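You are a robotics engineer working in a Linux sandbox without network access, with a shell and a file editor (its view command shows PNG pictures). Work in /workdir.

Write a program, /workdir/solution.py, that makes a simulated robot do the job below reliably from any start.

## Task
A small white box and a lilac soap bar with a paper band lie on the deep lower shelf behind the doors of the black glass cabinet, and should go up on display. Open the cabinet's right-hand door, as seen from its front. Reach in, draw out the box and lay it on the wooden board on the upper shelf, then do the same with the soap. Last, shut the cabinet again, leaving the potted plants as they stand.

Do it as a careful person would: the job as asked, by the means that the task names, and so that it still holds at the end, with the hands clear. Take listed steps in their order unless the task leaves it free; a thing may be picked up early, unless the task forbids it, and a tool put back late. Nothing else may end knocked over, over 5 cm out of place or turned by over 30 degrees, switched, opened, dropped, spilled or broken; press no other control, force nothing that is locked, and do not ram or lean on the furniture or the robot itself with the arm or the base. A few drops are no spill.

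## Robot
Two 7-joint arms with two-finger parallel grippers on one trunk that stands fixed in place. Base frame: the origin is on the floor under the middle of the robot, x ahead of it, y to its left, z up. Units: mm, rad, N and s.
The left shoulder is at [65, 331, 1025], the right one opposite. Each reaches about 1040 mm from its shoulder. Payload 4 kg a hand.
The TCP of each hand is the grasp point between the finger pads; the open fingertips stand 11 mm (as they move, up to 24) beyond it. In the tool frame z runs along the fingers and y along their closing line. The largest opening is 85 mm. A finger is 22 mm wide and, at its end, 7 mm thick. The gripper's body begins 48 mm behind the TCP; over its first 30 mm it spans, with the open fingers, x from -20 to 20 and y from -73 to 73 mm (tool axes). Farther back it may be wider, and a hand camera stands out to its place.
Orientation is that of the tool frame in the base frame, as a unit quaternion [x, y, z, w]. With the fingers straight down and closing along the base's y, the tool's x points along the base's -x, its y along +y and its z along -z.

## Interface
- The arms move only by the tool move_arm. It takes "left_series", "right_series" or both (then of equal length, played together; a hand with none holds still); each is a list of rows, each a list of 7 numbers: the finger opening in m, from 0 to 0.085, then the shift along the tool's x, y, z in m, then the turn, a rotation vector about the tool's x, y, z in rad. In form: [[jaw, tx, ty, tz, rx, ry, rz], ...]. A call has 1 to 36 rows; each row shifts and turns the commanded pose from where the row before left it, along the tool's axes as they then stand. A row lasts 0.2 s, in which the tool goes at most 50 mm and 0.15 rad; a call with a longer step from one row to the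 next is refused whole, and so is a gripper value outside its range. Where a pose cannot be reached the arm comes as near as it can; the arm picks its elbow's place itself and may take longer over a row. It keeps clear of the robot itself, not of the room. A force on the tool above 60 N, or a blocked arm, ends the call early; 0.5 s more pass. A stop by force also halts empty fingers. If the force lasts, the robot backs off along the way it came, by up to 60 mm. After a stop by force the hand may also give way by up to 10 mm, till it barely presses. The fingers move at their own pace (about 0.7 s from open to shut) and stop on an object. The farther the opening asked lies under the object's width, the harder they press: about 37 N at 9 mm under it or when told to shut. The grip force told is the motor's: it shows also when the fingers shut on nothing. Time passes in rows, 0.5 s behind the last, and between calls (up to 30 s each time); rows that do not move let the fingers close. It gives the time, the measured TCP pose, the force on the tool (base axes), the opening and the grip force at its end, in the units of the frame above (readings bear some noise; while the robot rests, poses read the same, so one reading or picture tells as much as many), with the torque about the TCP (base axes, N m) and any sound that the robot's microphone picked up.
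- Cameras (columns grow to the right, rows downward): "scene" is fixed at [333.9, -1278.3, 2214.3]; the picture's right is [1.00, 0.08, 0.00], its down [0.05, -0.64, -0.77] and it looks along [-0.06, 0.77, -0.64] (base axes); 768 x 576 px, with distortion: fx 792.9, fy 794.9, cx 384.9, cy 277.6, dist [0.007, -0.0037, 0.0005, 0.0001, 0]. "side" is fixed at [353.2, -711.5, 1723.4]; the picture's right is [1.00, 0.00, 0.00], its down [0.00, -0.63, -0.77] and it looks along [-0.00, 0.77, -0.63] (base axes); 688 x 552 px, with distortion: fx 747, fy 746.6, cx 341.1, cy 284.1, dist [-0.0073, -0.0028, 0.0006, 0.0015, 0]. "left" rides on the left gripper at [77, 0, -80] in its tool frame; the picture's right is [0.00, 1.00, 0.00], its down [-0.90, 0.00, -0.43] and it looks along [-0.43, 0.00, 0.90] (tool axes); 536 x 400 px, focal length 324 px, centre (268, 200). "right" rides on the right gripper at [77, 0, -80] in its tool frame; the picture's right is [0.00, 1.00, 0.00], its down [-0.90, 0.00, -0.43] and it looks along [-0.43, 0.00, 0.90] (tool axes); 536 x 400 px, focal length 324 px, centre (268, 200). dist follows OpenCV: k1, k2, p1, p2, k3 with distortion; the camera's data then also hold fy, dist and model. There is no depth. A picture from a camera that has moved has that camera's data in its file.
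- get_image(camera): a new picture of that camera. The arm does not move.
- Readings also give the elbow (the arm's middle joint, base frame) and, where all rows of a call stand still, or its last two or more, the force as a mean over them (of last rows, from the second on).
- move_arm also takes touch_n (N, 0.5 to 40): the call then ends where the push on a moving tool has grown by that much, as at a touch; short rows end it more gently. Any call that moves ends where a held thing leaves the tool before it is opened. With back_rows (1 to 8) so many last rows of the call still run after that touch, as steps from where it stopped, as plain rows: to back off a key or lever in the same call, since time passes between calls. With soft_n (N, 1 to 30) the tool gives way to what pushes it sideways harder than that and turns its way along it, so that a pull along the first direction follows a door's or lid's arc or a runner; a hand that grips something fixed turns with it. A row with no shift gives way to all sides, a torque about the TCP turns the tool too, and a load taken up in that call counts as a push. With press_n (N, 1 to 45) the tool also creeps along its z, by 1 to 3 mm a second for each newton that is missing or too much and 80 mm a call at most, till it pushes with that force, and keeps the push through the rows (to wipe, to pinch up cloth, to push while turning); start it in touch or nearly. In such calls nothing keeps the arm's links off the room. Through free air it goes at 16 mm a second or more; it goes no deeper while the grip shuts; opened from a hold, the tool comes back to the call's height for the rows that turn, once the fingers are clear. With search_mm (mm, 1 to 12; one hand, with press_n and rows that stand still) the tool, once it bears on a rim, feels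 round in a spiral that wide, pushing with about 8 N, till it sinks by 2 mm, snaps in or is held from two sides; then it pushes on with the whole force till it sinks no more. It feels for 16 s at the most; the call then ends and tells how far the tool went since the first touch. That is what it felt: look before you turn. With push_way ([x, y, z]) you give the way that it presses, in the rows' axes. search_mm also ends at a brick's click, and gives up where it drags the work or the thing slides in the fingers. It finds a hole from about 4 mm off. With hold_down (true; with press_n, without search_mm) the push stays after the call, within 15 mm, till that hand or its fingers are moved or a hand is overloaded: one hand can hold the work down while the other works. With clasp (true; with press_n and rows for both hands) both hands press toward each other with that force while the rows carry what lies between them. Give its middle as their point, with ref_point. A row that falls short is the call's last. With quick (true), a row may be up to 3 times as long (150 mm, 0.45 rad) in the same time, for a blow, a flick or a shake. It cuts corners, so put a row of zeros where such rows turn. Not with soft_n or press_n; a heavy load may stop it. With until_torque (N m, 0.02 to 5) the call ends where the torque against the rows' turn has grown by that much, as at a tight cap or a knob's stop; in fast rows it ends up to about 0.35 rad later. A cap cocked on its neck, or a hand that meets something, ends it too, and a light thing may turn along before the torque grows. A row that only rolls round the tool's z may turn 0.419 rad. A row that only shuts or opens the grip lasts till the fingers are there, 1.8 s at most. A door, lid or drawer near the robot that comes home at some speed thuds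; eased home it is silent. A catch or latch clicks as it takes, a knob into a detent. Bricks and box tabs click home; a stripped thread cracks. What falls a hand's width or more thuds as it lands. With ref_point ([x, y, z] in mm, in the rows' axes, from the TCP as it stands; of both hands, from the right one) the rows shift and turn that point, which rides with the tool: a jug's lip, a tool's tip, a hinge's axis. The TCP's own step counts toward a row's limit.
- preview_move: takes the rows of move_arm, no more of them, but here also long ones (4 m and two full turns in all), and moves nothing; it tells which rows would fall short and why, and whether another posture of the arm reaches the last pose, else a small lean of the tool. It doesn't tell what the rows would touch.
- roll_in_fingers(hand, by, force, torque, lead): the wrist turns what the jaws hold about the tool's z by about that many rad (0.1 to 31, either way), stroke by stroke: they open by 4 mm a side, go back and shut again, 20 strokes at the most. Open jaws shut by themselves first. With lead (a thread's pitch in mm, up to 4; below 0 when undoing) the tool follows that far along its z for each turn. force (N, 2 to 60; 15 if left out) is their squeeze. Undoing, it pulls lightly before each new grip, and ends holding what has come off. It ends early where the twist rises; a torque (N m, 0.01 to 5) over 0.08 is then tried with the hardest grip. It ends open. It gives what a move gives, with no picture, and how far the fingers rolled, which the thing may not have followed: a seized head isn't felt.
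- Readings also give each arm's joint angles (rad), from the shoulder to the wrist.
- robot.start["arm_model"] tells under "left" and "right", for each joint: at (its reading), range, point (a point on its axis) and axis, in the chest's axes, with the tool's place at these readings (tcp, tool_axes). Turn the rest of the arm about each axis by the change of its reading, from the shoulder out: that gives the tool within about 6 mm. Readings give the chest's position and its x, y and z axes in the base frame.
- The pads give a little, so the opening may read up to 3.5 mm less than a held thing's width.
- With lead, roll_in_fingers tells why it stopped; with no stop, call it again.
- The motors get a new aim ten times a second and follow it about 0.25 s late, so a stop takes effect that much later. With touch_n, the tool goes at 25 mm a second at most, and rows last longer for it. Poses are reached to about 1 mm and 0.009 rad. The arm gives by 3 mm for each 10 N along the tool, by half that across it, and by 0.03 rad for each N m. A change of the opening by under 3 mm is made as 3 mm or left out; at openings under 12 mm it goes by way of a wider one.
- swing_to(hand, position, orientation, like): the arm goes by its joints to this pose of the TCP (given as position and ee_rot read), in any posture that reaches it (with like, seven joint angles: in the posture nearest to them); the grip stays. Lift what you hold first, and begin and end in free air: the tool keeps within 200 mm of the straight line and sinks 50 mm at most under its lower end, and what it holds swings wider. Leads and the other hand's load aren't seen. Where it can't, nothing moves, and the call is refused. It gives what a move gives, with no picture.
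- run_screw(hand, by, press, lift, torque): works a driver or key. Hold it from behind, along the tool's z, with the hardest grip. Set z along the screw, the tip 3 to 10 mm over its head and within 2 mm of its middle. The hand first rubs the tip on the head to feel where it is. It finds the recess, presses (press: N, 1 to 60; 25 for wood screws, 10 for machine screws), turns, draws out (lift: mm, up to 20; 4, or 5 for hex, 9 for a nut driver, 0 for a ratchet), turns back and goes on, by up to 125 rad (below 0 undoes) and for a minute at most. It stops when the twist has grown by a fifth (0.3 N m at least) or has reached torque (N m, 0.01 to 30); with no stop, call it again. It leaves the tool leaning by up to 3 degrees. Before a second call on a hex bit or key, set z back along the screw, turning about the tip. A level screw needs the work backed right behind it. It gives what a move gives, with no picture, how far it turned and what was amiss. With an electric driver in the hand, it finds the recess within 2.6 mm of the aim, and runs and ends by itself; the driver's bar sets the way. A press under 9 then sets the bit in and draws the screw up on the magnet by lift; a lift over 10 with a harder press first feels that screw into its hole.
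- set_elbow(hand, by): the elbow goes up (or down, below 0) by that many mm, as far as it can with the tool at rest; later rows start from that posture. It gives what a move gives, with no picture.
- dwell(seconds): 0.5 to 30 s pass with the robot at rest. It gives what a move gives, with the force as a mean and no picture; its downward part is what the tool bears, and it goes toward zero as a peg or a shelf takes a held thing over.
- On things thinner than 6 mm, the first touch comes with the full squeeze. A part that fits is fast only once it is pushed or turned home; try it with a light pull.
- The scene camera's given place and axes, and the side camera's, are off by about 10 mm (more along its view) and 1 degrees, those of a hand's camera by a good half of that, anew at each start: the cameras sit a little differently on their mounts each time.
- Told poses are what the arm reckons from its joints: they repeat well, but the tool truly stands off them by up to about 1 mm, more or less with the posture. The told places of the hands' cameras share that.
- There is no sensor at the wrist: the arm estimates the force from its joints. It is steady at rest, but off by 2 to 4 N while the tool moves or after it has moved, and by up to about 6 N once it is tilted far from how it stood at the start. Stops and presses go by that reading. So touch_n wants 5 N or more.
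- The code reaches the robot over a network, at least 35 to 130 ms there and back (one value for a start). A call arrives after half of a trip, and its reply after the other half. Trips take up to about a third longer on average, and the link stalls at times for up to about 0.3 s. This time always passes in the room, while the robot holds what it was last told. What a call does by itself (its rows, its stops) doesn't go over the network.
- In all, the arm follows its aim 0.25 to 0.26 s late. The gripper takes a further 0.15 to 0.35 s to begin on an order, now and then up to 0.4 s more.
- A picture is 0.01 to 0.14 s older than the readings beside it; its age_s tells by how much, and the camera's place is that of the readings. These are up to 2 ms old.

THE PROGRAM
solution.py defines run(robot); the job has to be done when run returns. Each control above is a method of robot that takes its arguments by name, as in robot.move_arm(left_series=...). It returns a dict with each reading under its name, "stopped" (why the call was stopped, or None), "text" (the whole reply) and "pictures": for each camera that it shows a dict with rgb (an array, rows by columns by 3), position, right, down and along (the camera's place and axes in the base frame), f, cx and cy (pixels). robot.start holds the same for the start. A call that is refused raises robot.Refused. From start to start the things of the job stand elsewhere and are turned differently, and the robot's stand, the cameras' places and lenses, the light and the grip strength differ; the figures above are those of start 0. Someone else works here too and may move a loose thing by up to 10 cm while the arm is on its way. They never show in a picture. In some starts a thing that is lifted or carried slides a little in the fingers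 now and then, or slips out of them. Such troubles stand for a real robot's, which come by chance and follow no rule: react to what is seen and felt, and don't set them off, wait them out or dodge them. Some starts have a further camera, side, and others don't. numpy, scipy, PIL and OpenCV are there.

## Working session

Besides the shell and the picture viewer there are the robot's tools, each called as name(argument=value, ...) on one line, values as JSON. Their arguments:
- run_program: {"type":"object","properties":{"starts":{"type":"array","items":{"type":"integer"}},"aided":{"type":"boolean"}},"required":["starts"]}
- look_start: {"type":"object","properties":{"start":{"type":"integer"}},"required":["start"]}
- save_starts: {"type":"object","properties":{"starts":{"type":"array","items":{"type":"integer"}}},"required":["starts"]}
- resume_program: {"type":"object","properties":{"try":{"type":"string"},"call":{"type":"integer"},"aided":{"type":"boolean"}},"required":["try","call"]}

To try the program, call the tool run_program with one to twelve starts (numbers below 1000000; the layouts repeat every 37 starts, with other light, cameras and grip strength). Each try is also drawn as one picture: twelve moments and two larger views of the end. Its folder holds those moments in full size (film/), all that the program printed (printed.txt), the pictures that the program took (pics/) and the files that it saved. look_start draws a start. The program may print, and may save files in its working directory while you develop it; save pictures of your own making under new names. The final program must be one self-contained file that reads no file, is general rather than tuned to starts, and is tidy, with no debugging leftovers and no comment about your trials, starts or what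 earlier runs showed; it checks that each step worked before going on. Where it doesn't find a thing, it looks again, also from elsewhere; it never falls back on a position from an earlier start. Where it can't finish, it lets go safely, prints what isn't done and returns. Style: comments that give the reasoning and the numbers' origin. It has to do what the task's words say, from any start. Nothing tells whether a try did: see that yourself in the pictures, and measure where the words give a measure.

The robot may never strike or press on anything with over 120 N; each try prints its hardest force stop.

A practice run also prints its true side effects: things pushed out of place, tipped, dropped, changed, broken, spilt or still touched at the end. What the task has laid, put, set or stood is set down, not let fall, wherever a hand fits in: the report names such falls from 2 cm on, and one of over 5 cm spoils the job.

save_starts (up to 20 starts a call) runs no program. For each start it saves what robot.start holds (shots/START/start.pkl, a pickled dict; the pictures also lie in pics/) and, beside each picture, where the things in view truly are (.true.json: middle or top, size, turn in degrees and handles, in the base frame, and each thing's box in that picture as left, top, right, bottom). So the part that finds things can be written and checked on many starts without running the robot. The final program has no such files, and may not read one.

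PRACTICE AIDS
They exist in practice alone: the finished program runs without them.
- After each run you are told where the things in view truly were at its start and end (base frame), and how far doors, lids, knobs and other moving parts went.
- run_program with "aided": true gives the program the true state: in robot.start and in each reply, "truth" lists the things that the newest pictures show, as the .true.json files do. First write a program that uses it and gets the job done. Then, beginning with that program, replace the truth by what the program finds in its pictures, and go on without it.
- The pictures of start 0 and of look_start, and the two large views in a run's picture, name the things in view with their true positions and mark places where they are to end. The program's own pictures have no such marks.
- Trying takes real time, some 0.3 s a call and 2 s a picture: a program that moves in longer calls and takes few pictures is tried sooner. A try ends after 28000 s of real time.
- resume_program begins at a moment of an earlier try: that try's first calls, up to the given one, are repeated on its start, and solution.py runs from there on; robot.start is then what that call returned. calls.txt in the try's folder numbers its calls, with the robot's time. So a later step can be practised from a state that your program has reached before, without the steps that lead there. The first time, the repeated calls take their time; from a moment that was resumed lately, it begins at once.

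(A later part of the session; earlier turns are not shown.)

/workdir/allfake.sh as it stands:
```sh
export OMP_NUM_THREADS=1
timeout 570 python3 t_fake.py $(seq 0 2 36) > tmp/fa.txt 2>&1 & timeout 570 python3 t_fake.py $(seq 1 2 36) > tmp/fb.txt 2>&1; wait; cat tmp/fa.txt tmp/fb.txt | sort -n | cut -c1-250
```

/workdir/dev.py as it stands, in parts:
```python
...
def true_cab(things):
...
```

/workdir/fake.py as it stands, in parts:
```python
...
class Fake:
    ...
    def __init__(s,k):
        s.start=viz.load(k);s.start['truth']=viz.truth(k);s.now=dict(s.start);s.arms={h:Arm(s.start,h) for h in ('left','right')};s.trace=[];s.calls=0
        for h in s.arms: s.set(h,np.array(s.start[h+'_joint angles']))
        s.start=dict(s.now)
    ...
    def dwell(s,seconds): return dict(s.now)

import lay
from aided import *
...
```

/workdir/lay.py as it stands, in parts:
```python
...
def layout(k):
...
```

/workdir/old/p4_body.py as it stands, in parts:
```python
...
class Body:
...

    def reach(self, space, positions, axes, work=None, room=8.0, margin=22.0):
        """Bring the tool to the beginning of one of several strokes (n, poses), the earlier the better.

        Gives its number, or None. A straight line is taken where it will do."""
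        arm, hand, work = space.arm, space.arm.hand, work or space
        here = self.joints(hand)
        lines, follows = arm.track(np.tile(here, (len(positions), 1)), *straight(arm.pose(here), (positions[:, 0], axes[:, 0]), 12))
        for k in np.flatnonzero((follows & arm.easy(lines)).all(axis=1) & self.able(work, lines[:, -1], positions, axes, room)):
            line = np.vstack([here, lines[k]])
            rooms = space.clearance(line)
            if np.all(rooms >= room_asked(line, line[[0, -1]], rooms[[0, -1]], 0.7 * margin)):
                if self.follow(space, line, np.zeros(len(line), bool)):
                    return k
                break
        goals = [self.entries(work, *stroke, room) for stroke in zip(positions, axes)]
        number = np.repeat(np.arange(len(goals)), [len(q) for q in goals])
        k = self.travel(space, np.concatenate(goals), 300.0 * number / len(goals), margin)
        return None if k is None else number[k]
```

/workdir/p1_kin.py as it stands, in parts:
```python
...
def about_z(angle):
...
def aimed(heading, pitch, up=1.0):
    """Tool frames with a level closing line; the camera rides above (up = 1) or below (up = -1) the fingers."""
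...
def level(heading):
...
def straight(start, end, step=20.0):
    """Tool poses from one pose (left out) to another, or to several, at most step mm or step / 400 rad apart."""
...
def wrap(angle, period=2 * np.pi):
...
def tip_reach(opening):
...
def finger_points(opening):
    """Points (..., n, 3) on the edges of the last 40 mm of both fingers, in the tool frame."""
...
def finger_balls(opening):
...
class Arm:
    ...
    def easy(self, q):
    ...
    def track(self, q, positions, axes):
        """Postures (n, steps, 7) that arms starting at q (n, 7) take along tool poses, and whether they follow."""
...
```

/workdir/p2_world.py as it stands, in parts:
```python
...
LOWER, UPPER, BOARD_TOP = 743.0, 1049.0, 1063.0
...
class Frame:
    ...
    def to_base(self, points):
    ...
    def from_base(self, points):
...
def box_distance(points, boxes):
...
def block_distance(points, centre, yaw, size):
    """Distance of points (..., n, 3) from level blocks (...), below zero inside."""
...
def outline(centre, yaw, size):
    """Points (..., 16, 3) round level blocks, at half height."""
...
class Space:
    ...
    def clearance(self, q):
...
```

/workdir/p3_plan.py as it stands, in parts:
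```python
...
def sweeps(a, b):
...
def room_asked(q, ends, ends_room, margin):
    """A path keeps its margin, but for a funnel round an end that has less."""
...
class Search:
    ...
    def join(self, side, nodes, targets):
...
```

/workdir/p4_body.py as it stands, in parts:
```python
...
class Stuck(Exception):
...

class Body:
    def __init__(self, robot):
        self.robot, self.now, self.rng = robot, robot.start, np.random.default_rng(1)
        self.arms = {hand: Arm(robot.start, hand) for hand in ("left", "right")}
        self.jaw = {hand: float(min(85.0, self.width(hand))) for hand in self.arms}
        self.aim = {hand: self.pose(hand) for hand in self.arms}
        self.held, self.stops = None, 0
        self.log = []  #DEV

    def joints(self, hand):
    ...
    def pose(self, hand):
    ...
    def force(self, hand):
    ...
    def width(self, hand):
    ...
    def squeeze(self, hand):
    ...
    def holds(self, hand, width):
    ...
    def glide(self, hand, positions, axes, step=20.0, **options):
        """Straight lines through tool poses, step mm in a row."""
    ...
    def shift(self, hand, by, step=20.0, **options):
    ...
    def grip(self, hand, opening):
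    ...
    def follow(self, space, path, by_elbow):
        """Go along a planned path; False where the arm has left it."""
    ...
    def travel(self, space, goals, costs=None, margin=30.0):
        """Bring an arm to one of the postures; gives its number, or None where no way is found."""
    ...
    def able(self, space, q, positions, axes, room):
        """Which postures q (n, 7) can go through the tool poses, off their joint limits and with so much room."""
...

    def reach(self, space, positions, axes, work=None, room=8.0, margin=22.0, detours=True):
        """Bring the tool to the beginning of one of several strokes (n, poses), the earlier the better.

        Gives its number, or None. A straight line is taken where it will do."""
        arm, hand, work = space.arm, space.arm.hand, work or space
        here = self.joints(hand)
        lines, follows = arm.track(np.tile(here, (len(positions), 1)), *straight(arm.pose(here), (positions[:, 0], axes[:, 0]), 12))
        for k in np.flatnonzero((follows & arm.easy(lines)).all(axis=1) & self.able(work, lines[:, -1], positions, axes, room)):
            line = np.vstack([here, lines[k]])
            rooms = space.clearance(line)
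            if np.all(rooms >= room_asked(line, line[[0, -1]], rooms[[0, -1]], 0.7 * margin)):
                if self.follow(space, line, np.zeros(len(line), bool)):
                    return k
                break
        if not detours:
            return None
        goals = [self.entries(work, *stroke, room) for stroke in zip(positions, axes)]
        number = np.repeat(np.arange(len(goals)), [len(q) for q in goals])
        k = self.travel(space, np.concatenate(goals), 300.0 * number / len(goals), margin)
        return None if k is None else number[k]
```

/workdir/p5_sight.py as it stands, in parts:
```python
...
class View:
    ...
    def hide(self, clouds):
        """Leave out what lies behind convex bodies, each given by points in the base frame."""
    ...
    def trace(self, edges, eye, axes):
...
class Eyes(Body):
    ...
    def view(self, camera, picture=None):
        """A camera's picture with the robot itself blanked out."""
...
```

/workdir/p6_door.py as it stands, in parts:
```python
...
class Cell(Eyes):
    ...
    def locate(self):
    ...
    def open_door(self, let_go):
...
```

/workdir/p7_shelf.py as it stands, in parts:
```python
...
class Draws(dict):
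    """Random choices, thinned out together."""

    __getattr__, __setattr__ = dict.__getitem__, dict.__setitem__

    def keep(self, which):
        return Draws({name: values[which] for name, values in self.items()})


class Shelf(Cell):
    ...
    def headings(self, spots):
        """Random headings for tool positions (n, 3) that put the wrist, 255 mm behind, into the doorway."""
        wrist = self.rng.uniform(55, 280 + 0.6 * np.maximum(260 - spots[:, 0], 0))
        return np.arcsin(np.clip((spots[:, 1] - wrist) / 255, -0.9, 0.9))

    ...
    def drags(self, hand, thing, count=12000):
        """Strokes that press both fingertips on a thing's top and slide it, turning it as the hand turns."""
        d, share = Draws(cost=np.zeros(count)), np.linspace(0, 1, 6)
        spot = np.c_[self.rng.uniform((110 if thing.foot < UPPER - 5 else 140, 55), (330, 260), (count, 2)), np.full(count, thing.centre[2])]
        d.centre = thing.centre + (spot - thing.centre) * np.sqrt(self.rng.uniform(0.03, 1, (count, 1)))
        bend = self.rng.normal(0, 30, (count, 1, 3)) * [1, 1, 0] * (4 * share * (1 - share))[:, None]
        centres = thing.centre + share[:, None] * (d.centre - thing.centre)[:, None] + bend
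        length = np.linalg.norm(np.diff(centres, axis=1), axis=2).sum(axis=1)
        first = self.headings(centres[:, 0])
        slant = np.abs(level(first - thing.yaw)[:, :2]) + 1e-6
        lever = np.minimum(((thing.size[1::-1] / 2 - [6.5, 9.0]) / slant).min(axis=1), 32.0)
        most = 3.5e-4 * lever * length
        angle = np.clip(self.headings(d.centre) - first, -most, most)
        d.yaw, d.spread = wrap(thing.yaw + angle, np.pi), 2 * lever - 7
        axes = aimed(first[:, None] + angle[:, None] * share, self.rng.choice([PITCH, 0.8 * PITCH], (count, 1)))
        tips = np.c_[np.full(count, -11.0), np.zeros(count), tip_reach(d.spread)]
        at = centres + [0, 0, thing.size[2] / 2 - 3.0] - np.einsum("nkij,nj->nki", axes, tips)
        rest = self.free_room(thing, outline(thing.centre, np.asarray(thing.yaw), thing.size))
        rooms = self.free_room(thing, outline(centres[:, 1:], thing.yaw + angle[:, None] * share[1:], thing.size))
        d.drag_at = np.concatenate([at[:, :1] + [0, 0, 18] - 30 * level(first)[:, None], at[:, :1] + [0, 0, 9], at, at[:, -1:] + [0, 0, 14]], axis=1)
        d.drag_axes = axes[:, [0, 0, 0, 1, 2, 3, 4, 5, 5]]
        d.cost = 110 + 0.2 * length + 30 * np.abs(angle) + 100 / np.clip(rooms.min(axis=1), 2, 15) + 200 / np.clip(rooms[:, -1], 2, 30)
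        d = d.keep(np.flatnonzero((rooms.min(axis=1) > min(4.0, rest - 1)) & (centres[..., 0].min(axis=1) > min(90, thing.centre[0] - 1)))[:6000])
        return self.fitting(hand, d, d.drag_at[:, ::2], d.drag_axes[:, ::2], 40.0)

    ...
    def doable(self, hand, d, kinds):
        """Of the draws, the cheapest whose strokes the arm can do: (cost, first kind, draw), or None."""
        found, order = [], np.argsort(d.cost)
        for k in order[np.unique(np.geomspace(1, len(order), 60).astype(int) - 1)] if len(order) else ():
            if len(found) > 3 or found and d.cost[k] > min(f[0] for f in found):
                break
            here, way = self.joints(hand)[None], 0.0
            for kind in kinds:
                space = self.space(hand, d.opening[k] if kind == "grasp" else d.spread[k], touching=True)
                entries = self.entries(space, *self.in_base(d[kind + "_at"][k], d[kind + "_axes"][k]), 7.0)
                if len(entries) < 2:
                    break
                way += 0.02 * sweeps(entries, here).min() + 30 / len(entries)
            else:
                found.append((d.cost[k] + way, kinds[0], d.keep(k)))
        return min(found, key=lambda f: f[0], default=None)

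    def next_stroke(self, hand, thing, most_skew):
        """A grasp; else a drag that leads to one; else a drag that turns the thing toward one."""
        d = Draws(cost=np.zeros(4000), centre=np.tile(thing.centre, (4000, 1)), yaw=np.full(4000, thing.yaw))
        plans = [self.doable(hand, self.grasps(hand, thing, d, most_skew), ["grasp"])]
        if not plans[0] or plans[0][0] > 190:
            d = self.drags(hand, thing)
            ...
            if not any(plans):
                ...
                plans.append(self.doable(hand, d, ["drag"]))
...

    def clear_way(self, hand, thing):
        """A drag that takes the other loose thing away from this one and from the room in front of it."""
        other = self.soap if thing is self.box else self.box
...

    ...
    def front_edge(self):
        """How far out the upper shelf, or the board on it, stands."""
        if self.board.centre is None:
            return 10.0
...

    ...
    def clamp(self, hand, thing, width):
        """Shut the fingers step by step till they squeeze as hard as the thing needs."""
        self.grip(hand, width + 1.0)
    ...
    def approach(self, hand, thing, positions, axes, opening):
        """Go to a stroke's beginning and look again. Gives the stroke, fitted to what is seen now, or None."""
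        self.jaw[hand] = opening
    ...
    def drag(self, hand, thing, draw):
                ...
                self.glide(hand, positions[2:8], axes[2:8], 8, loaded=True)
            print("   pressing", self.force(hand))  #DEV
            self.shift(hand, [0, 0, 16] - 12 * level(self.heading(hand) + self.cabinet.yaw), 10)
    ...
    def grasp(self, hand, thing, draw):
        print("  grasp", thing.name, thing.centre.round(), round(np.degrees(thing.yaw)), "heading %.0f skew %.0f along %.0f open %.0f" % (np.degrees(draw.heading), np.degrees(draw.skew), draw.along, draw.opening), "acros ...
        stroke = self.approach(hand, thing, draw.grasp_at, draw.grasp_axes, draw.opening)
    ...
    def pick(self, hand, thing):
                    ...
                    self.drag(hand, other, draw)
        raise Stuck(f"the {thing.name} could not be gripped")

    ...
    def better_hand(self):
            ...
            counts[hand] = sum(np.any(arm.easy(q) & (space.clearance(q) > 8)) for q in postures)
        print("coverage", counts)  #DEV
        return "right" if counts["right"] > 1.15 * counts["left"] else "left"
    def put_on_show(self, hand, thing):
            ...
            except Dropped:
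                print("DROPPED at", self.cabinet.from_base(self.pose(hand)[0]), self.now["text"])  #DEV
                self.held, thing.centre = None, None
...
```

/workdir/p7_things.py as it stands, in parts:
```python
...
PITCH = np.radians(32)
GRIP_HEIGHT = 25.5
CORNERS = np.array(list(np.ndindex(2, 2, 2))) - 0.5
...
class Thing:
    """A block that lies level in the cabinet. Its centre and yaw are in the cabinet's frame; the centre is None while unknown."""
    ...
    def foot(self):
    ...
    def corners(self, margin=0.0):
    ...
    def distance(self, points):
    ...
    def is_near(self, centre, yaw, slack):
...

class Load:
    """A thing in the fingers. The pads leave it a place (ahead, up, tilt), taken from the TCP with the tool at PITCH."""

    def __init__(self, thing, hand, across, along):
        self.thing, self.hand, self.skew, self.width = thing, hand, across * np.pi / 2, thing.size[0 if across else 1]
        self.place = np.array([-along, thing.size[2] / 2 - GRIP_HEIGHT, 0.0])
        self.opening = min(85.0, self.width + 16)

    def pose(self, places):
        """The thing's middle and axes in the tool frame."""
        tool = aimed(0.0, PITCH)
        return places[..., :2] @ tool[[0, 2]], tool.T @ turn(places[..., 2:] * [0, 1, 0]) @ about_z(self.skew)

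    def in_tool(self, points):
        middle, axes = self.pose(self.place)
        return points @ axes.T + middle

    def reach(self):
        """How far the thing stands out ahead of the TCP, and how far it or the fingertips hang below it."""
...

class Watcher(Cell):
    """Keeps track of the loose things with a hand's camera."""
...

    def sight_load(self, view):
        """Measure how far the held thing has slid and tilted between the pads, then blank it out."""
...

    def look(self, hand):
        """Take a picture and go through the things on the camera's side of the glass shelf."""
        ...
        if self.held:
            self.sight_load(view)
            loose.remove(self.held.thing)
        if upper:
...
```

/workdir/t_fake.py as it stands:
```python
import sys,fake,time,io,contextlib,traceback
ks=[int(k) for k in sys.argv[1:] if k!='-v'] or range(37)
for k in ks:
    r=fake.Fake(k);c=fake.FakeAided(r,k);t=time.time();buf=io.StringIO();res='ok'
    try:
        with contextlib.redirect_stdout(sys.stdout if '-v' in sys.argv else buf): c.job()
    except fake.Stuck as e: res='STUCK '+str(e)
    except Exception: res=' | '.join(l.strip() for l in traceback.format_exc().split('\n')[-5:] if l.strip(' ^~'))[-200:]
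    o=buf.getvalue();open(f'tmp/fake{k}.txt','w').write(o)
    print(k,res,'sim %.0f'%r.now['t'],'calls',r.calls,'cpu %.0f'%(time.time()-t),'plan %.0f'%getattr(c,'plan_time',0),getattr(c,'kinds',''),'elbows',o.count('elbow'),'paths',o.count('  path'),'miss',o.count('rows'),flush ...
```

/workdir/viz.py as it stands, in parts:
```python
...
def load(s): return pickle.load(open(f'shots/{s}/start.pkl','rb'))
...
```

```bash
cd /workdir && python3 - <<'EOF'
s=open('p7_things.py').read()
a=s.index("class Load:");b=s.index("class Watcher")
s=s[:a]+'''class Load:
    """A thing in the fingers, gripped by its long sides or across them, at a distance along from its middle."""

    def __init__(self, thing, hand, across, along):
        self.thing, self.hand, self.skew, self.width = thing, hand, across * np.pi / 2, thing.size[0 if across else 1]
        self.middle = np.array([-along, 0.0, thing.size[2] / 2 - GRIP_HEIGHT])
        self.front, self.opening = thing.size[1 if across else 0] / 2 - along, min(85.0, self.width + 16)

    def in_tool(self, points):
        return (points @ about_z(self.skew).T + self.middle) @ aimed(0.0, PITCH)

    def balls(self):
        size = self.thing.size
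        ring = outline(np.zeros(3), np.zeros(()), np.maximum(size - size[2] + 6, 1))
        return np.c_[self.in_tool(ring), np.full(len(ring), size[2] / 2 + 2)]


'''+s[b:]
a=s.index("    def sight_load");b=s.index("    def look(")
s=s[:a]+s[b:]
s=s.replace('''            self.sight_load(view)
''','''            at, axes = self.pose(hand)
            view.hide([self.held.in_tool(CORNERS * (self.held.thing.size + [10, 8, 20]) - [0, 0, 6]) @ axes.T + at])
''')
open('p7_things.py','w').write(s)

s=open('p4_body.py').read()
a=s.index("    def reach(")
s=s[:a]+'''    def reach(self, space, positions, axes, work=None, room=8.0, margin=22.0):
        """Bring the tool to the beginning of one of several strokes (n, poses), the earlier the better.

        Gives its number, or None. A straight line is taken where it will do."""
        if not len(positions):
            return None
        arm, hand, work = space.arm, space.arm.hand, work or space
        here = self.joints(hand)
        lines, follows = arm.track(np.tile(here, (len(positions), 1)), *straight(arm.pose(here), (positions[:, 0], axes[:, 0]), 12))
        for k in np.flatnonzero((follows & arm.easy(lines)).all(axis=1) & self.able(work, lines[:, -1], positions, axes, room)):
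            line = np.vstack([here, lines[k]])
            rooms = space.clearance(line)
            if np.all(rooms >= room_asked(line, line[[0, -1]], rooms[[0, -1]], 0.7 * margin)):
                if self.follow(space, line, np.zeros(len(line), bool)):
                    return k
                break
        tried = thinned(len(positions), 24)
        goals = [self.entries(work, positions[k], axes[k], room) for k in tried]
        rank = np.repeat(np.arange(len(goals)), [len(q) for q in goals])
        k = self.travel(space, np.concatenate(goals), 300.0 * rank / len(goals), margin)
        return None if k is None else tried[rank[k]]
'''
s=s.replace('''class Body:''','''def thinned(count, most):
    """At most so many numbers below count: the first ones all, the later ones ever more sparsely."""
    return np.unique(np.geomspace(1, count, most).astype(int) - 1) if count else np.zeros(0, int)


class Body:''')
open('p4_body.py','w').write(s)
EOF
cat > p8_shelf.py <<'EOF'
from p7_things import *

LOWER_VIEWS = [(90, 170, 860), (-30, 170, 850), (50, 100, 850), (50, 240, 850)]
UPPER_VIEWS = [(-30, 180, 1175), (50, 150, 1165), (-50, 110, 1190), (-20, 250, 1190)]
HOVER = 32.0


def on_tool(points, positions, axes):
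    return points @ np.swapaxes(axes, -1, -2) + positions[..., None, :]


class Draws(dict):
    """Random choices, thinned out together."""

    __getattr__, __setattr__ = dict.__getitem__, dict.__setitem__

    def keep(self, which):
        return Draws({name: values[which] for name, values in self.items()})

    def best(self, count):
        return self.keep(np.argsort(self.cost)[:count])


class Strokes(Watcher):
    """Draws the hand's strokes in the cabinet's frame at random, and weighs them."""

    def in_base(self, positions, axes):
        return self.cabinet.to_base(positions), self.cabinet.rot @ axes

    def heading(self, hand):
        along = self.pose(hand)[1][:, 2] @ self.cabinet.rot
        return np.arctan2(along[1], along[0])

    def front_edge(self):
        """How far out the upper shelf, or the board on it, stands."""
        return 10.0 if self.board.centre is None else min(44.0, self.board.corners()[:, 0].min())

    def hand_room(self, hand, positions, axes, opening):
        """Quick test of tool poses (n, poses): the room left for hand and wrist."""
        balls = np.array(HAND_BALLS + finger_balls(opening)[5::7] + finger_balls(opening)[6::7] + WRIST_BALLS, float)
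        at = on_tool(balls[:, :3], positions, axes)
        fixed = np.concatenate([CABINET[4:], FAR_HANDLE])
        room = np.minimum(box_distance(at, fixed), box_distance(at @ about_z(self.door), DOOR)) - balls[:, 3]
        span = np.linalg.norm(at[..., -1, :] - self.cabinet.from_base(self.arms[hand].shoulder), axis=-1)
        return np.minimum(room.min(axis=-1), np.minimum(732 - span, span - 330)).min(axis=-1)

    def free_room(self, thing, foot, points):
        """Room between points (..., n, 3) and the walls, the plants and the other things that stand above a foot."""
        room = box_distance(points, CABINET[4:][CABINET[4:, 1, 2] > foot + 5]).min(axis=-1)
        for other in self.things:
            if other is not thing and other.centre is not None and other.top > foot + 5:
                room = np.minimum(room, other.distance(points))
        return room

    def fitting(self, hand, d, positions, axes, opening):
        room = self.hand_room(hand, positions, axes, opening)
        d.cost = d.cost + 400 / np.clip(room, 1, 30)
        return d.keep(room > 9)

    def headings(self, spots):
        """Random headings for tool positions (n, 3) that put the wrist, 255 mm behind, into the doorway."""
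        wrist = self.rng.uniform(55, 280 + 0.6 * np.maximum(260 - spots[:, 0], 0))
        return np.arcsin(np.clip((spots[:, 1] - wrist) / 255, -0.9, 0.9))

    def grasps(self, hand, thing, d, most_skew):
        count = len(d.cost)
        d.across = (self.rng.random(count) < 0.35) & (thing.size[0] < 78)
        d.skew = self.rng.uniform(-most_skew, most_skew, count)
        d.heading = wrap(d.yaw - d.skew + d.across * np.pi / 2, np.pi)
        d.along = self.rng.uniform(-0.3, -0.08, count) * np.where(d.across, thing.size[1], thing.size[0])
        d.opening = np.minimum(np.where(d.across, thing.size[0], thing.size[1]) + self.rng.uniform(12, 40, count), 85.0)
        d = d.keep(np.flatnonzero(np.abs(d.centre[:, 1] - 255 * np.sin(d.heading) - 210) < 170)[:4000])
        axes = aimed(d.heading, PITCH)
        at = d.centre + level(d.heading + d.skew) * d.along[:, None] + [0, 0, GRIP_HEIGHT - thing.size[2] / 2]
        fingers = on_tool(finger_points(d.opening), at, axes)
        own, others = block_distance(fingers, d.centre, d.yaw, thing.size), self.free_room(thing, thing.foot, fingers)
        d.grasp_at = np.stack([at + [0, 0, thing.size[2] - 4] - 45 * level(d.heading), at - 25 * axes[..., 2], at, at + [0, 0, 18]], axis=1)
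        d.grasp_axes = np.stack([axes] * 4, axis=1)
        d.cost = d.cost + 2000 * d.skew ** 2 + 0.06 * (d.along + 10) ** 2 + 200 / np.clip(own, 1, 12) + 150 / np.clip(others, 1, 12)
        d = d.keep((own > 3.5) & (others > 3.0))
        return self.fitting(hand, d, d.grasp_at, d.grasp_axes, 70.0)

    def drags(self, hand, thing, count=12000):
        """Strokes that press both fingertips on a thing's top and slide it, turning it as the hand turns."""
        d, share = Draws(cost=np.zeros(count)), np.linspace(0, 1, 6)
        spot = np.c_[self.rng.uniform((110, 55), (330, 260), (count, 2)), np.full(count, thing.centre[2])]
        d.centre = thing.centre + (spot - thing.centre) * np.sqrt(self.rng.uniform(0.03, 1, (count, 1)))
        bend = self.rng.normal(0, 30, (count, 1, 3)) * [1, 1, 0] * (4 * share * (1 - share))[:, None]
        centres = thing.centre + share[:, None] * (d.centre - thing.centre)[:, None] + bend
        length = np.linalg.norm(np.diff(centres, axis=1), axis=2).sum(axis=1)
        first = self.headings(centres[:, 0])
        slant = np.abs(level(first - thing.yaw)[:, :2]) + 1e-6
        lever = np.minimum(((thing.size[1::-1] / 2 - [6.5, 9.0]) / slant).min(axis=1), 32.0)
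        most = 3.5e-4 * lever * length
        angle = np.clip(self.headings(d.centre) - first, -most, most)
        d.yaw, d.spread = wrap(thing.yaw + angle, np.pi), np.maximum(2 * lever - 7, 0)
        axes = aimed(first[:, None] + angle[:, None] * share, self.rng.choice([PITCH, 0.8 * PITCH], (count, 1)))
        tips = np.c_[np.full(count, -11.0), np.zeros(count), tip_reach(d.spread)]
        at = centres + [0, 0, thing.size[2] / 2 - 3.0] - np.einsum("nkij,nj->nki", axes, tips)
        rest = self.free_room(thing, thing.foot, outline(thing.centre, np.asarray(thing.yaw), thing.size))
        rooms = self.free_room(thing, thing.foot, outline(centres[:, 1:], thing.yaw + angle[:, None] * share[1:], thing.size))
        d.drag_at = np.concatenate([at[:, :1] + [0, 0, 18] - 30 * level(first)[:, None], at[:, :1] + [0, 0, 9], at, at[:, -1:] + [0, 0, 14]], axis=1)
        d.drag_axes = axes[:, [0, 0, 0, 1, 2, 3, 4, 5, 5]]
        d.cost = 110 + 0.2 * length + 30 * np.abs(angle) + 100 / np.clip(rooms.min(axis=1), 2, 15) + 200 / np.clip(rooms[:, -1], 2, 30)
        borne = self.board.inset(centres) > 10 if thing.foot > UPPER + 5 and self.board.centre is not None else centres[..., 0].min(axis=1) > min(90, thing.centre[0] - 1)
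        d = d.keep(np.flatnonzero((rooms.min(axis=1) > min(4.0, rest - 1)) & borne)[:6000])
        return self.fitting(hand, d, d.drag_at[:, ::2], d.drag_axes[:, ::2], 40.0)

    def doable(self, hand, d, kinds):
        """Of the draws, the cheapest whose strokes the arm can do: (cost, first kind, draw), or None."""
        found = []
        for k in np.argsort(d.cost)[thinned(len(d.cost), 60)]:
            if len(found) > 3 or found and d.cost[k] > min(f[0] for f in found):
                break
            here, way = self.joints(hand)[None], 0.0
            for kind in kinds:
                space = self.space(hand, d.opening[k] if kind == "grasp" else d.spread[k], touching=True)
                entries = self.entries(space, *self.in_base(d[kind + "_at"][k], d[kind + "_axes"][k]), 7.0)
                if len(entries) < 2:
                    break
                way += 0.02 * sweeps(entries, here).min() + 30 / len(entries)
            else:
                found.append((d.cost[k] + way, kinds[0], d.keep(k)))
        return min(found, key=lambda f: f[0], default=None)

    def next_stroke(self, hand, thing, most_skew):
        """A grasp; else a drag that leads to one; else a drag that turns the thing toward one."""
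        d = Draws(cost=np.zeros(4000), centre=np.tile(thing.centre, (4000, 1)), yaw=np.full(4000, thing.yaw))
        plans = [self.doable(hand, self.grasps(hand, thing, d, most_skew), ["grasp"])]
        if not plans[0] or plans[0][0] > 190:
            d = self.drags(hand, thing)
            plans.append(self.doable(hand, self.grasps(hand, thing, d.keep(np.tile(np.arange(len(d.cost)), 3)), 0.03), ["drag", "grasp"]))
            if not any(plans):
                d.cost = d.cost + 600 * np.abs(wrap(d.yaw, np.pi / (2 if thing.size[0] < 78 else 1))) + 0.5 * np.linalg.norm(d.centre[:, :2] - [170, 170], axis=1)
                plans.append(self.doable(hand, d, ["drag"]))
        print("  plans", [p and round(p[0]) for p in plans])  #DEV
        return min(filter(None, plans), key=lambda plan: plan[0], default=(0, None, None))[1:]

    def clear_way(self, hand, thing):
        """A drag that takes the other loose thing away from this one and from the room in front of it."""
        other = self.soap if thing is self.box else self.box
        if other.centre is None or abs(other.foot - thing.foot) > 20:
            return other, None
        d = self.drags(hand, other)
        lane = thing.centre + np.linspace(0, 1, 5)[:, None] * (np.r_[100, 170, thing.centre[2]] - thing.centre)
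        d.cost = d.cost - 2 * np.minimum(np.linalg.norm(d.centre[:, None] - lane, axis=2).min(axis=1), 140)
        plan = self.doable(hand, d, ["drag"])
        return other, plan and plan[2]

    def spots(self, load, base, count=3000):
        """Ways to lay a load wholly on a base: come in above the spot, go down, back out."""
        size = load.thing.size
        d = Draws(heading=self.rng.uniform(-1.0, 0.6, count))
        d.centre = base.centre + np.c_[self.rng.uniform(-1, 1, (count, 2)) * (base.size[:2] / 2 - 25), np.zeros(count)] @ about_z(base.yaw).T
        d.centre[:, 2], d.yaw = base.top + size[2] / 2, d.heading + load.skew
        ring, ahead, axes = outline(d.centre, d.yaw, size), level(d.heading), aimed(d.heading, PITCH)
        at = d.centre - ahead * load.middle[0] - [0, 0, load.middle[2]]
        way_in = np.concatenate([ring, ring - 50 * ahead[:, None], on_tool(finger_points(load.opening), at, axes)], axis=1)
        inset, room = base.inset(ring), self.free_room(load.thing, base.top, way_in)
        d.at = np.stack([at + [0, 0, HOVER] - 30 * ahead, at + [0, 0, HOVER], at, at + [0, 0, 18] - 55 * ahead], axis=1)
        d.axes = np.stack([axes] * 4, axis=1)
        d.cost = 250 / np.clip(inset + 2, 1, 18) + 150 / np.clip(room, 1, 18) + 0.5 * np.maximum(130 - d.centre[:, 0], 0)
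        d = d.keep((inset > 2) & (room > 4) & (d.centre[:, 0] > 100))
        return self.fitting(load.hand, d, d.at, d.axes, load.opening)

    def leave_room(self, d, load, later):
        """Weighs the spots for a load by what they leave for a later one."""
        spots = self.spots(later, self.board).best(150)
        lane = np.stack([spots.centre, spots.centre - 50 * level(spots.heading)], axis=1)
        spare = block_distance(lane, d.centre[:, None], d.yaw[:, None], load.thing.size)
        d.cost = d.cost + (spots.cost + 4 * np.maximum(58 - spare, 0)).min(axis=1, initial=999)

    def carries(self, load, d, count=1200):
        """Puts the way from the lower shelf up round the glass shelf's edge before strokes that begin above it."""
        d, edge = d.keep(self.rng.integers(len(d.cost), size=count)), self.front_edge()
        (u, v, _), out = self.cabinet.from_base(self.pose(load.hand)[0]), edge - load.front - 25
        way = np.array([(min(u, 110), 835), (edge - 20, 900), (edge - 24, 975), (out, 1010), (out, 1075), (out, 1140), (edge + 20, 1140)])
        blend = np.array([(1, 0, 0), (0.5, 0.5, 0), (0, 1, 0), (0, 1, 0), (0, 1, 0), (0, 0.8, 0.2), (0, 0.5, 0.5), (0, 0, 1)]).T
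        sides = np.c_[self.rng.uniform(80, 250, (count, 2)), d.at[:, 0, 1]]
        headings = np.c_[self.rng.uniform(-1.0, 0.7, (count, 2)), d.heading]
        knots = np.stack([np.c_[np.tile(way[:, 0], (count, 1)), d.at[:, 0, 0]], sides @ blend,
                          np.c_[np.tile(way[:, 1], (count, 1)), d.at[:, 0, 2]], headings @ blend], axis=2)
        knots = np.stack([knots[:, :-1], (knots[:, :-1] + knots[:, 1:]) / 2], axis=2).reshape(count, -1, 4)
        at, axes = knots[..., :3], aimed(knots[..., 3], PITCH)
        room = self.free_room(load.thing, LOWER, on_tool(load.in_tool(CORNERS * load.thing.size), at, axes)).min(axis=1)
        d.at, d.axes = np.concatenate([at, d.at], axis=1), np.concatenate([axes, d.axes], axis=1)
        d.cost = d.cost + 12 * np.abs(np.diff(headings, prepend=self.heading(load.hand))).sum(axis=1) + 0.04 * np.abs(np.diff(sides, prepend=v)).sum(axis=1)
        d = d.keep(room > 14)
        return self.fitting(load.hand, d, d.at[:, :-4], d.axes[:, :-4], load.width)

    def better_hand(self):
        d = Draws(cost=np.zeros(300))
        d.at = self.rng.uniform((200, 80, 769), (330, 240, 769), (300, 3))[:, None]
        d.at[::2, 0, 2] = BOARD_TOP + 40
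        d.axes = aimed(self.rng.uniform(-0.9, 0.7, (300, 1)), PITCH)
        counts = {}
        for hand, arm in self.arms.items():
            space = self.space(hand, 60.0, np.radians(85), alone=True, touching=True)
            postures = [arm.postures(at[0], axes[0], 12) for at, axes in zip(*self.in_base(d.at, d.axes))]
            counts[hand] = sum(np.any(arm.easy(q) & (space.clearance(q) > 8)) for q in postures)
        print("coverage", counts)  #DEV
        return "right" if counts["right"] > 1.15 * counts["left"] else "left"


class Job(Strokes):
    def __init__(self, robot):
        super().__init__(robot)
        self.free_shelf = Thing("lower shelf", (220, 220, 20))
        self.free_shelf.centre = np.array([180.0, 160.0, LOWER - 10])

    def go_near(self, hand, spots):
        """Take the tool, pointing in, through places (u, v, z) of the cabinet's frame, or a little beside them."""
        d = Draws(off=self.rng.uniform(-1, 1, (600, 3)), heading=self.rng.uniform(-1.0, 0.7, (600, 1)))
        d.at, d.axes = spots + (d.off * (10, 45, 10))[:, None], aimed(d.heading + np.zeros(len(spots)), np.radians(26))
        d.cost = 8 * (d.off ** 2).sum(axis=1) + 20 * np.abs(d.heading[:, 0] - self.heading(hand) / 2)
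        d = self.fitting(hand, d, d.at, d.axes, self.jaw[hand]).best(200)
        positions, axes = self.in_base(d.at, d.axes)
        k = self.reach(self.space(hand), positions, axes, room=12.0)
        return k is not None and not (len(spots) > 1 and self.glide(hand, positions[k, 1:], axes[k, 1:], 30))

    def survey(self, hand, spot):
        """Look from a place; from above, the way down leads round the glass shelf's edge."""
        u, ways = self.front_edge() - 60, [[spot]]
        if spot[2] < UPPER < self.pose(hand)[0][2]:
            ways.insert(0, [(u, 170, 1130), (u, 170, 1000), (u, 170, 860), spot])
        if any(self.go_near(hand, np.array(way)) for way in ways):
            self.look(hand)

    def seek(self, hand, thing):
        """Look for a thing whose place is unknown, by turns on the shelf where the hand is and on the other."""
        views = [UPPER_VIEWS] if thing is self.board else [UPPER_VIEWS, LOWER_VIEWS] if self.pose(hand)[0][2] > UPPER else [LOWER_VIEWS, UPPER_VIEWS]
        for spot in [spot for part in (slice(2), slice(2, 4)) for spots in views for spot in spots[part]]:
            if thing.centre is None:
                print("  seeking", thing.name, spot)  #DEV
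                self.survey(hand, spot)
        if thing.centre is None:
            raise Stuck(f"the {thing.name} is nowhere to be seen")

    def clamp(self, hand, thing, width):
        """Shut the fingers step by step till they squeeze as hard as the thing needs."""
        self.grip(hand, width + 1.0)
        while self.squeeze(hand) < thing.squeeze - 3 and self.jaw[hand] > width - 9:
            self.grip(hand, self.jaw[hand] - max(3.2, (thing.squeeze - self.squeeze(hand)) / 3.3 + 1.7))
            self.now = self.robot.dwell(seconds=0.5)
            print("  clamp %.1f" % self.jaw[hand], self.width(hand), self.squeeze(hand))  #DEV
        return self.holds(hand, width)

    def approach(self, hand, thing, positions, axes, opening):
        """Go to a stroke's beginning and look again. Gives the stroke, fitted to what is seen now, or None."""
        self.jaw[hand] = opening
        centre, yaw = thing.centre, thing.yaw
        if self.reach(self.space(hand), *self.in_base(positions[None], axes[None]), self.space(hand, touching=True), 6.0) is None:
            return None
        self.grip(hand, opening)
        self.look(hand)
        if not thing.is_near(centre, yaw, 6):
            return None
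        swing = about_z(0.5 * wrap(thing.yaw - yaw, np.pi))
        return self.in_base((positions - centre) @ swing.T + thing.centre, swing @ axes)

    def drag(self, hand, thing, draw):
        print("  drag", thing.name, thing.centre.round(), round(np.degrees(thing.yaw)), "to", draw.centre.round(), round(np.degrees(draw.yaw)), "spread", draw.spread.round())  #DEV
        stroke = self.approach(hand, thing, draw.drag_at, draw.drag_axes, draw.spread)
        if stroke:
            positions, axes = stroke
            if not self.glide(hand, positions[1:2], axes[1:2], 8, touch_n=7):
                self.glide(hand, positions[2:8], axes[2:8], 8, loaded=True)
                thing.centre, thing.yaw = draw.centre, draw.yaw
            print("   pressing", self.force(hand))  #DEV
            self.shift(hand, [0, 0, 16] - 22 * level(self.heading(hand) + self.cabinet.yaw), 10)
            self.look(hand)

    def grasp(self, hand, thing, draw):
        print("  grasp", thing.name, thing.centre.round(), round(np.degrees(thing.yaw)), "heading %.0f skew %.0f along %.0f open %.0f" % (np.degrees(draw.heading), np.degrees(draw.skew), draw.along, draw.opening), "across" * int(draw.across))  #DEV
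        stroke = self.approach(hand, thing, draw.grasp_at, draw.grasp_axes, draw.opening)
        if stroke:
            (positions, axes), load = stroke, Load(thing, hand, draw.across, draw.along)
            if not self.glide(hand, positions[1:3], axes[1:3], 8, touch_n=7) and self.clamp(hand, thing, load.width):
                self.held, thing.centre = load, None
                self.glide(hand, positions[3:], axes[3:], 8)
                return True
            self.grip(hand, draw.opening)
            self.glide(hand, positions[:1], axes[:1])
            self.look(hand)
        return False

    def pick(self, hand, thing):
        for attempt in range(14):
            self.seek(hand, thing)
            kind, draw = self.next_stroke(hand, thing, np.radians(6 + attempt / 2))
            if kind == "grasp":
                if self.grasp(hand, thing, draw):
                    return
            elif kind == "drag" and attempt % 5 < 4:
                self.drag(hand, thing, draw)
            else:
                other, draw = self.clear_way(hand, thing)
                if draw:
                    self.drag(hand, other, draw)
        raise Stuck(f"the {thing.name} could not be gripped")

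    def bring_over(self, load, base, carry):
        """Bring the load to just before a free spot on a base. Gives the spot, or None."""
        d = self.spots(load, base)
        if base is self.board and load.thing is self.box and not self.on_show(self.soap):
            self.leave_room(d, load, Load(self.soap, load.hand, False, -12.0))
        d = d.best(40)
        if carry and len(d.cost):
            d = self.carries(load, d).best(250)
        positions, axes = self.in_base(d.at, d.axes)
        rooms = np.where(np.arange(-positions.shape[1], 0) < -4, 12.0, 6.0)
        k = self.reach(self.space(load.hand), positions, axes, self.space(load.hand, load.opening, touching=True), rooms, 18.0)
        print("  bring", "carry" * carry, len(d.cost), k, "t %.1f" % self.now["t"])  #DEV
        if k is None or carry and self.glide(load.hand, positions[k, 1:-3], axes[k, 1:-3], 40):
            return None
        return d.keep(k)

    def lay(self, load, base):
        hand, thing = load.hand, load.thing
        for attempt in range(6):
            self.seek(hand, base)
            seen = base.centre, base.yaw
            spot = self.bring_over(load, base, attempt < 2 and self.pose(hand)[0][2] < UPPER - 60 < base.top)
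            if spot is None:
                continue
            self.look(hand)
            if not base.is_near(*seen, 10) or self.free_room(thing, base.top, outline(spot.centre, spot.yaw, thing.size)) < 1:
                continue
            print("  lay at", spot.centre.round(), np.degrees(spot.yaw).round(), "cost", spot.cost.round(), "t %.1f" % self.now["t"])  #DEV
            (_, above, down, back), axes = self.in_base(spot.at[-4:], spot.axes[-1:])
            self.glide(hand, [above], axes, 12)
            for _ in range(2):
                if self.pose(hand)[0][2] > down[2] + 6:
                    self.glide(hand, [down - [0, 0, 1.5]], axes, 3, touch_n=7)
                    print("  down", self.force(hand), self.pose(hand)[0] - down)  #DEV
            self.grip(hand, load.opening)
            self.held, thing.centre, thing.yaw = None, spot.centre, spot.yaw
            self.glide(hand, [back], axes, 12)
            self.look(hand)
            return
        raise Stuck(f"there is no place on the {base.name} for the {thing.name}")

    def on_show(self, thing):
        if thing.centre is None or self.board.centre is None:
            return False
        return abs(thing.foot - BOARD_TOP) < 5 and self.board.inset(thing.corners()) > -8

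    def lose_load(self):
        print("DROPPED at", self.cabinet.from_base(self.pose(self.held.hand)[0]), self.now["stopped"], self.now.get("heard"))  #DEV
        load, self.held = self.held, None
        load.thing.fallen = True
        self.grip(load.hand, 85.0)
        self.look(load.hand)

    def put_on_show(self, hand, thing):
        for _ in range(6):
            if thing.centre is None and not thing.fallen:
                self.survey(hand, LOWER_VIEWS[0])
            self.seek(hand, thing)
            self.seek(hand, self.board)
            if self.on_show(thing):
                return
            try:
                self.pick(hand, thing)
                print("picked", thing.name, self.now["t"])  #DEV
                self.lay(self.held, self.board)
                print("laid", thing.name, thing.centre, np.degrees(thing.yaw), self.now["t"])  #DEV
            except Dropped:
                self.lose_load()
        raise Stuck(f"the {thing.name} doesn't stay on the board")

    def stock(self):
        self.locate()
        hand = self.better_hand()
        self.open_door(let_go=hand == "right")
        self.seek(hand, self.board)
        for _ in range(3):
            for thing in (self.box, self.soap):
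                self.put_on_show(hand, thing)
            self.survey(hand, UPPER_VIEWS[0])
            if self.on_show(self.box) and self.on_show(self.soap):
                return

    def attempt(self, step, *arguments):
        self.stops = 0
        try:
            step(*arguments)
        except Dropped:
            self.attempt(self.lose_load)
        except (Stuck, getattr(self.robot, "Refused")) as reason:
            print("Given up:", reason)


def run(robot, kind=Job):
    job = kind(robot)
    job.attempt(job.stock)
    if job.held:
        job.attempt(job.lay, job.held, job.free_shelf)
    if job.door > 0:
        job.attempt(job.shut_door)
    if job.at_door:
        job.attempt(job.leave_handle)
    missing = [f"the {thing.name} isn't on the board" for thing in (job.box, job.soap) if not job.on_show(thing)]
    missing += ["the door isn't shut"] * (job.door > 0)
    print("Not done: " + "; ".join(missing) if missing else "Done: box and soap lie on the board, and the door is shut.")
    return job
EOF
sed -i 's/getattr(self.robot, "Refused")/self.robot.Refused/' p8_shelf.py
git -C /workdir status >/dev/null 2>&1; mv p7_shelf.py old/p7_shelf_last.py; mv aided.py old/aided_v1.py; cp fake.py old/fake_v1.py
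```

```text
(no output)
```

```bash
cd /workdir && python3 - <<'EOF'
s=open('p8_shelf.py').read()
s=s.replace('''            if thing.centre is None and not thing.fallen:
                self.survey(hand, LOWER_VIEWS[0])
''','')
s=s.replace('''        for _ in range(3):
            for thing in (self.box, self.soap):
                self.put_on_show(hand, thing)
            self.survey(hand, UPPER_VIEWS[0])
            if self.on_show(self.box) and self.on_show(self.soap):
                return
''','''        for thing in (self.box, self.soap):
            self.survey(hand, LOWER_VIEWS[0])
            self.put_on_show(hand, thing)
        self.survey(hand, UPPER_VIEWS[0])
        for thing in (self.box, self.soap):
            self.put_on_show(hand, thing)
''')
open('p8_shelf.py','w').write(s)
s=open('fake.py').read()
s=s[:s.index("import lay")]+'''import lay,time
from p8_shelf import *
from dev import true_cab
class FakeJob(Job):
    """things follow the plan ideally"""
    def __init__(s,robot):
        super().__init__(robot);s.true={};s.kinds='';s.plan_time=0;s.pending=None;s.floor=[];s.wanted=None
        for n,x in lay.layout(robot.k)[1].items(): s.true[n]=[np.array([x[0],x[1],1056. if n=='board' else 756.]),x[2]]
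    def locate(s): s.cabinet=true_cab(s.robot.start['truth'])
    def view(s,*a): pass
    def place_cabinet(s,*a,**k): pass
    def sight_door(s): return True
    def look(s,hand):
        upper=s.pose(hand)[0][2]>UPPER
        for t in s.things:
            c,y=s.true[t.name]
            if s.held and t is s.held.thing or (t.centre is not None and t.name!='board' and t.centre[2]>1000) or upper!=(c[2]>1000): continue
            t.centre,t.yaw=c.copy(),y
    def approach(s,hand,thing,*a):
        r=super().approach(hand,thing,*a)
        if r is None: s.kinds+='!'
        elif s.pending: s.true[thing.name]=s.pending
        return r
    def drag(s,hand,thing,d):
        s.kinds+='d' if thing is s.wanted else 'X';s.pending=[d.centre+np.r_[s.rng.normal(0,3,2),0],d.yaw+s.rng.normal(0,.06)]
        super().drag(hand,thing,d);s.pending=None
    def grasp(s,hand,thing,d):
        s.kinds+='g';s.pending=None
        return super().grasp(hand,thing,d)
    def lay(s,load,base):
        n=len(s.robot.trace);t=s.now['t'];super().lay(load,base)
        Q=np.array([q for h,q in s.robot.trace[n:] if h==load.hand]);p,R=s.arms[load.hand].pose(Q);c=s.cabinet.from_base(p+R@load.in_tool(np.zeros(3)))
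        out=(c[:,0]<np.where(c[:,2]>UPPER,46,20))
        s.floor.append('%d/%d %.0fs tilt %.0f'%(out.sum(),len(c),s.now['t']-t,np.degrees(np.arccos(np.clip((R@aimed(0.,PITCH)[2])[:,2].min(),-1,1)))))
    def search(s,*a):
        if s.held: s.kinds+='~'
        return super().search(*a)
    def next_stroke(s,hand,thing,skew):
        t=time.time();kind,d=super().next_stroke(hand,thing,skew);s.plan_time+=time.time()-t;s.wanted=thing
        if not kind: s.kinds+='?'
        return kind,d
    def width(s,hand):
        if getattr(s,'way',None) is not None and hand=='right' and s.jaw[hand]==0 and s.cabinet.from_base(s.pose(hand)[0])[0]<10: return 8.
        return super().width(hand)
    def clamp(s,hand,thing,width): s.grip(hand,width);return True
    def holds(s,hand,width): return True
'''
s=s.replace("        s.start=viz.load(k);","        s.k=k;s.start=viz.load(k);")
open('fake.py','w').write(s)
open('t_fake.py','w').write('''import sys,fake,time,io,contextlib,traceback
ks=[int(k) for k in sys.argv[1:] if k!='-v'] or range(37)
for k in ks:
    r=fake.Fake(k);t=time.time();buf=io.StringIO();c=None
    try:
        with contextlib.redirect_stdout(sys.stdout if '-v' in sys.argv else buf): c=fake.run(r,fake.FakeJob)
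        res=' / '.join(l[:40] for l in buf.getvalue().split('\\n') if l.startswith(('Given','Not done'))) or 'ok'
    except Exception: res=' | '.join(l.strip() for l in traceback.format_exc().split('\\n')[-5:] if l.strip(' ^~'))[-200:]
    o=buf.getvalue();open(f'tmp/fake{k}.txt','w').write(o)
    print(k,res,'sim %.0f'%r.now['t'],'cpu %.0f'%(time.time()-t),c and c.kinds,c and c.floor,flush=True)
''')
EOF
export OMP_NUM_THREADS=1; python3 t_fake.py 5 -v | cut -c1-150 | tail -50
```

```text
coverage {'left': np.int64(162), 'right': np.int64(56)}
  path right share 1.0 rounds 3 cost 1555 t 0.0
way 90.0 [ 0.785 -1.    -0.088]
handle 8.0 [0. 0. 0.]
door 4.0 [0. 0. 0.] 8.0 [0. 0. 0.] None
door 27.7 [0. 0. 0.] 8.0 [0. 0. 0.] None
door 48.5 [0. 0. 0.] 8.0 [0. 0. 0.] None
door 69.2 [0. 0. 0.] 8.0 [0. 0. 0.] None
door 90.0 [0. 0. 0.] 8.0 [0. 0. 0.] None
  seeking board (-30, 180, 1175)
  path left share 1.0 rounds 17 cost 2166 t 26.8
  path left share 1.0 rounds 65 cost 2238 t 40.0
  plans [None, None, 464]
  drag box [261. 235. 756.] -50 to [198. 240. 756.] -21 spread 41.0
   pressing [0. 0. 0.]
  plans [None, 233]
  drag box [197. 242. 756.] -19 to [150. 151. 756.] -26 spread 27.0
  path left share 1.0 rounds 1 cost 337 t 68.0
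   pressing [0. 0. 0.]
  plans [61]
  grasp box [151. 154. 756.] -31 heading -30 skew -1 along -9 open 76 
  path left share 1.0 rounds 44 cost 2209 t 77.4
picked box 96.40000000000002
5 "/workdir/p8_shelf.py", line 313, in bring_over | print("  bring", "carry" * carry, len(d.cost), k, "t %.1f" % self.now["t"])  #DEV | TypeError: can
```

```bash
cd /workdir && sed -i 's/"carry" \* carry, len/carry, len/' p8_shelf.py && bash allfake.sh | cut -c1-140
```

```text
0 ok sim 171 cpu 13 dgg ['8/60 16s tilt 0', '8/50 14s tilt 0']
1 ok sim 133 cpu 8 dgg ['8/50 14s tilt 0', '7/45 13s tilt 0']
2 ok sim 167 cpu 19 g~g ['167/255 59s tilt 95', '12/50 14s tilt 0']
3 ok sim 139 cpu 10 gg ['9/46 13s tilt 0', '8/44 12s tilt 0']
4 ok sim 163 cpu 12 dg~g ['9/63 16s tilt 17', '8/46 13s tilt 0']
5 ok sim 156 cpu 10 ddgg ['8/43 12s tilt 0', '8/46 13s tilt 0']
6 ok sim 185 cpu 20 ddg~g ['10/45 13s tilt 0', '9/48 13s tilt 0']
7 ok sim 164 cpu 10 dgdg ['9/51 14s tilt 0', '9/46 13s tilt 0']
8 ok sim 175 cpu 12 ddgdg ['8/45 13s tilt 0', '8/47 13s tilt 0']
9 ok sim 156 cpu 9 dgg ['8/44 12s tilt 0', '8/49 13s tilt 0']
10 ok sim 188 cpu 20 gdg ['8/51 14s tilt 0', '8/45 13s tilt 0']
11 ok sim 173 cpu 11 ddgg ['13/44 12s tilt 0', '15/47 13s tilt 0']
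12 ok sim 179 cpu 18 dgdg~ ['10/45 13s tilt 0', '9/59 15s tilt 2']
13 ok sim 220 cpu 28 ddg~dg~ ['8/99 17s tilt 6', '8/79 17s tilt 4']
14 ok sim 164 cpu 13 dgdg ['12/44 12s tilt 0', '14/48 13s tilt 0']
15 ok sim 184 cpu 16 gg ['8/47 13s tilt 0', '8/49 13s tilt 0']
16 ok sim 161 cpu 18 g~g ['8/140 21s tilt 26', '8/55 15s tilt 0']
17 ok sim 131 cpu 9 gdg ['8/48 13s tilt 0', '8/43 12s tilt 0']
18 ok sim 140 cpu 9 gg ['8/45 13s tilt 0', '7/42 12s tilt 0']
19 ok sim 156 cpu 11 dgdg ['12/42 12s tilt 0', '12/53 14s tilt 0']
20 ok sim 165 cpu 10 ddgg ['11/52 14s tilt 0', '12/46 13s tilt 0']
21 ok sim 124 cpu 7 dgg ['8/45 13s tilt 0', '8/48 13s tilt 0']
22 ok sim 152 cpu 10 gdg ['8/44 12s tilt 0', '8/44 12s tilt 0']
23 ok sim 137 cpu 8 g~g ['9/113 27s tilt 124', '8/48 13s tilt 0']
24 ok sim 176 cpu 21 dg~g ['8/106 26s tilt 121', '8/45 13s tilt 0']
25 ok sim 148 cpu 10 dgg ['8/46 13s tilt 0', '8/46 13s tilt 0']
26 ok sim 163 cpu 13 dgg ['12/44 12s tilt 0', '12/47 13s tilt 0']
27 ok sim 152 cpu 9 dgg ['8/48 13s tilt 0', '8/47 13s tilt 0']
28 ok sim 140 cpu 8 dgdg ['13/44 12s tilt 0', '13/45 13s tilt 0']
29 ok sim 185 cpu 18 dgdg ['8/44 12s tilt 0', '8/45 13s tilt 0']
30 ok sim 143 cpu 10 gg ['8/47 13s tilt 0', '7/44 12s tilt 0']
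31 ok sim 199 cpu 19 g~dg ['9/133 32s tilt 104', '8/46 13s tilt 0']
32 ok sim 125 cpu 7 gg ['8/48 13s tilt 0', '8/46 13s tilt 0']
33 ok sim 163 cpu 15 dgg ['8/41 12s tilt 0', '8/46 13s tilt 0']
34 ok sim 222 cpu 33 ddg~g~ ['9/90 18s tilt 8', '8/65 15s tilt 3']
35 ok sim 166 cpu 12 dgg ['8/48 13s tilt 0', '8/49 13s tilt 0']
36 ok sim 183 cpu 25 gdg ['8/50 14s tilt 0', '8/46 13s tilt 0']
```

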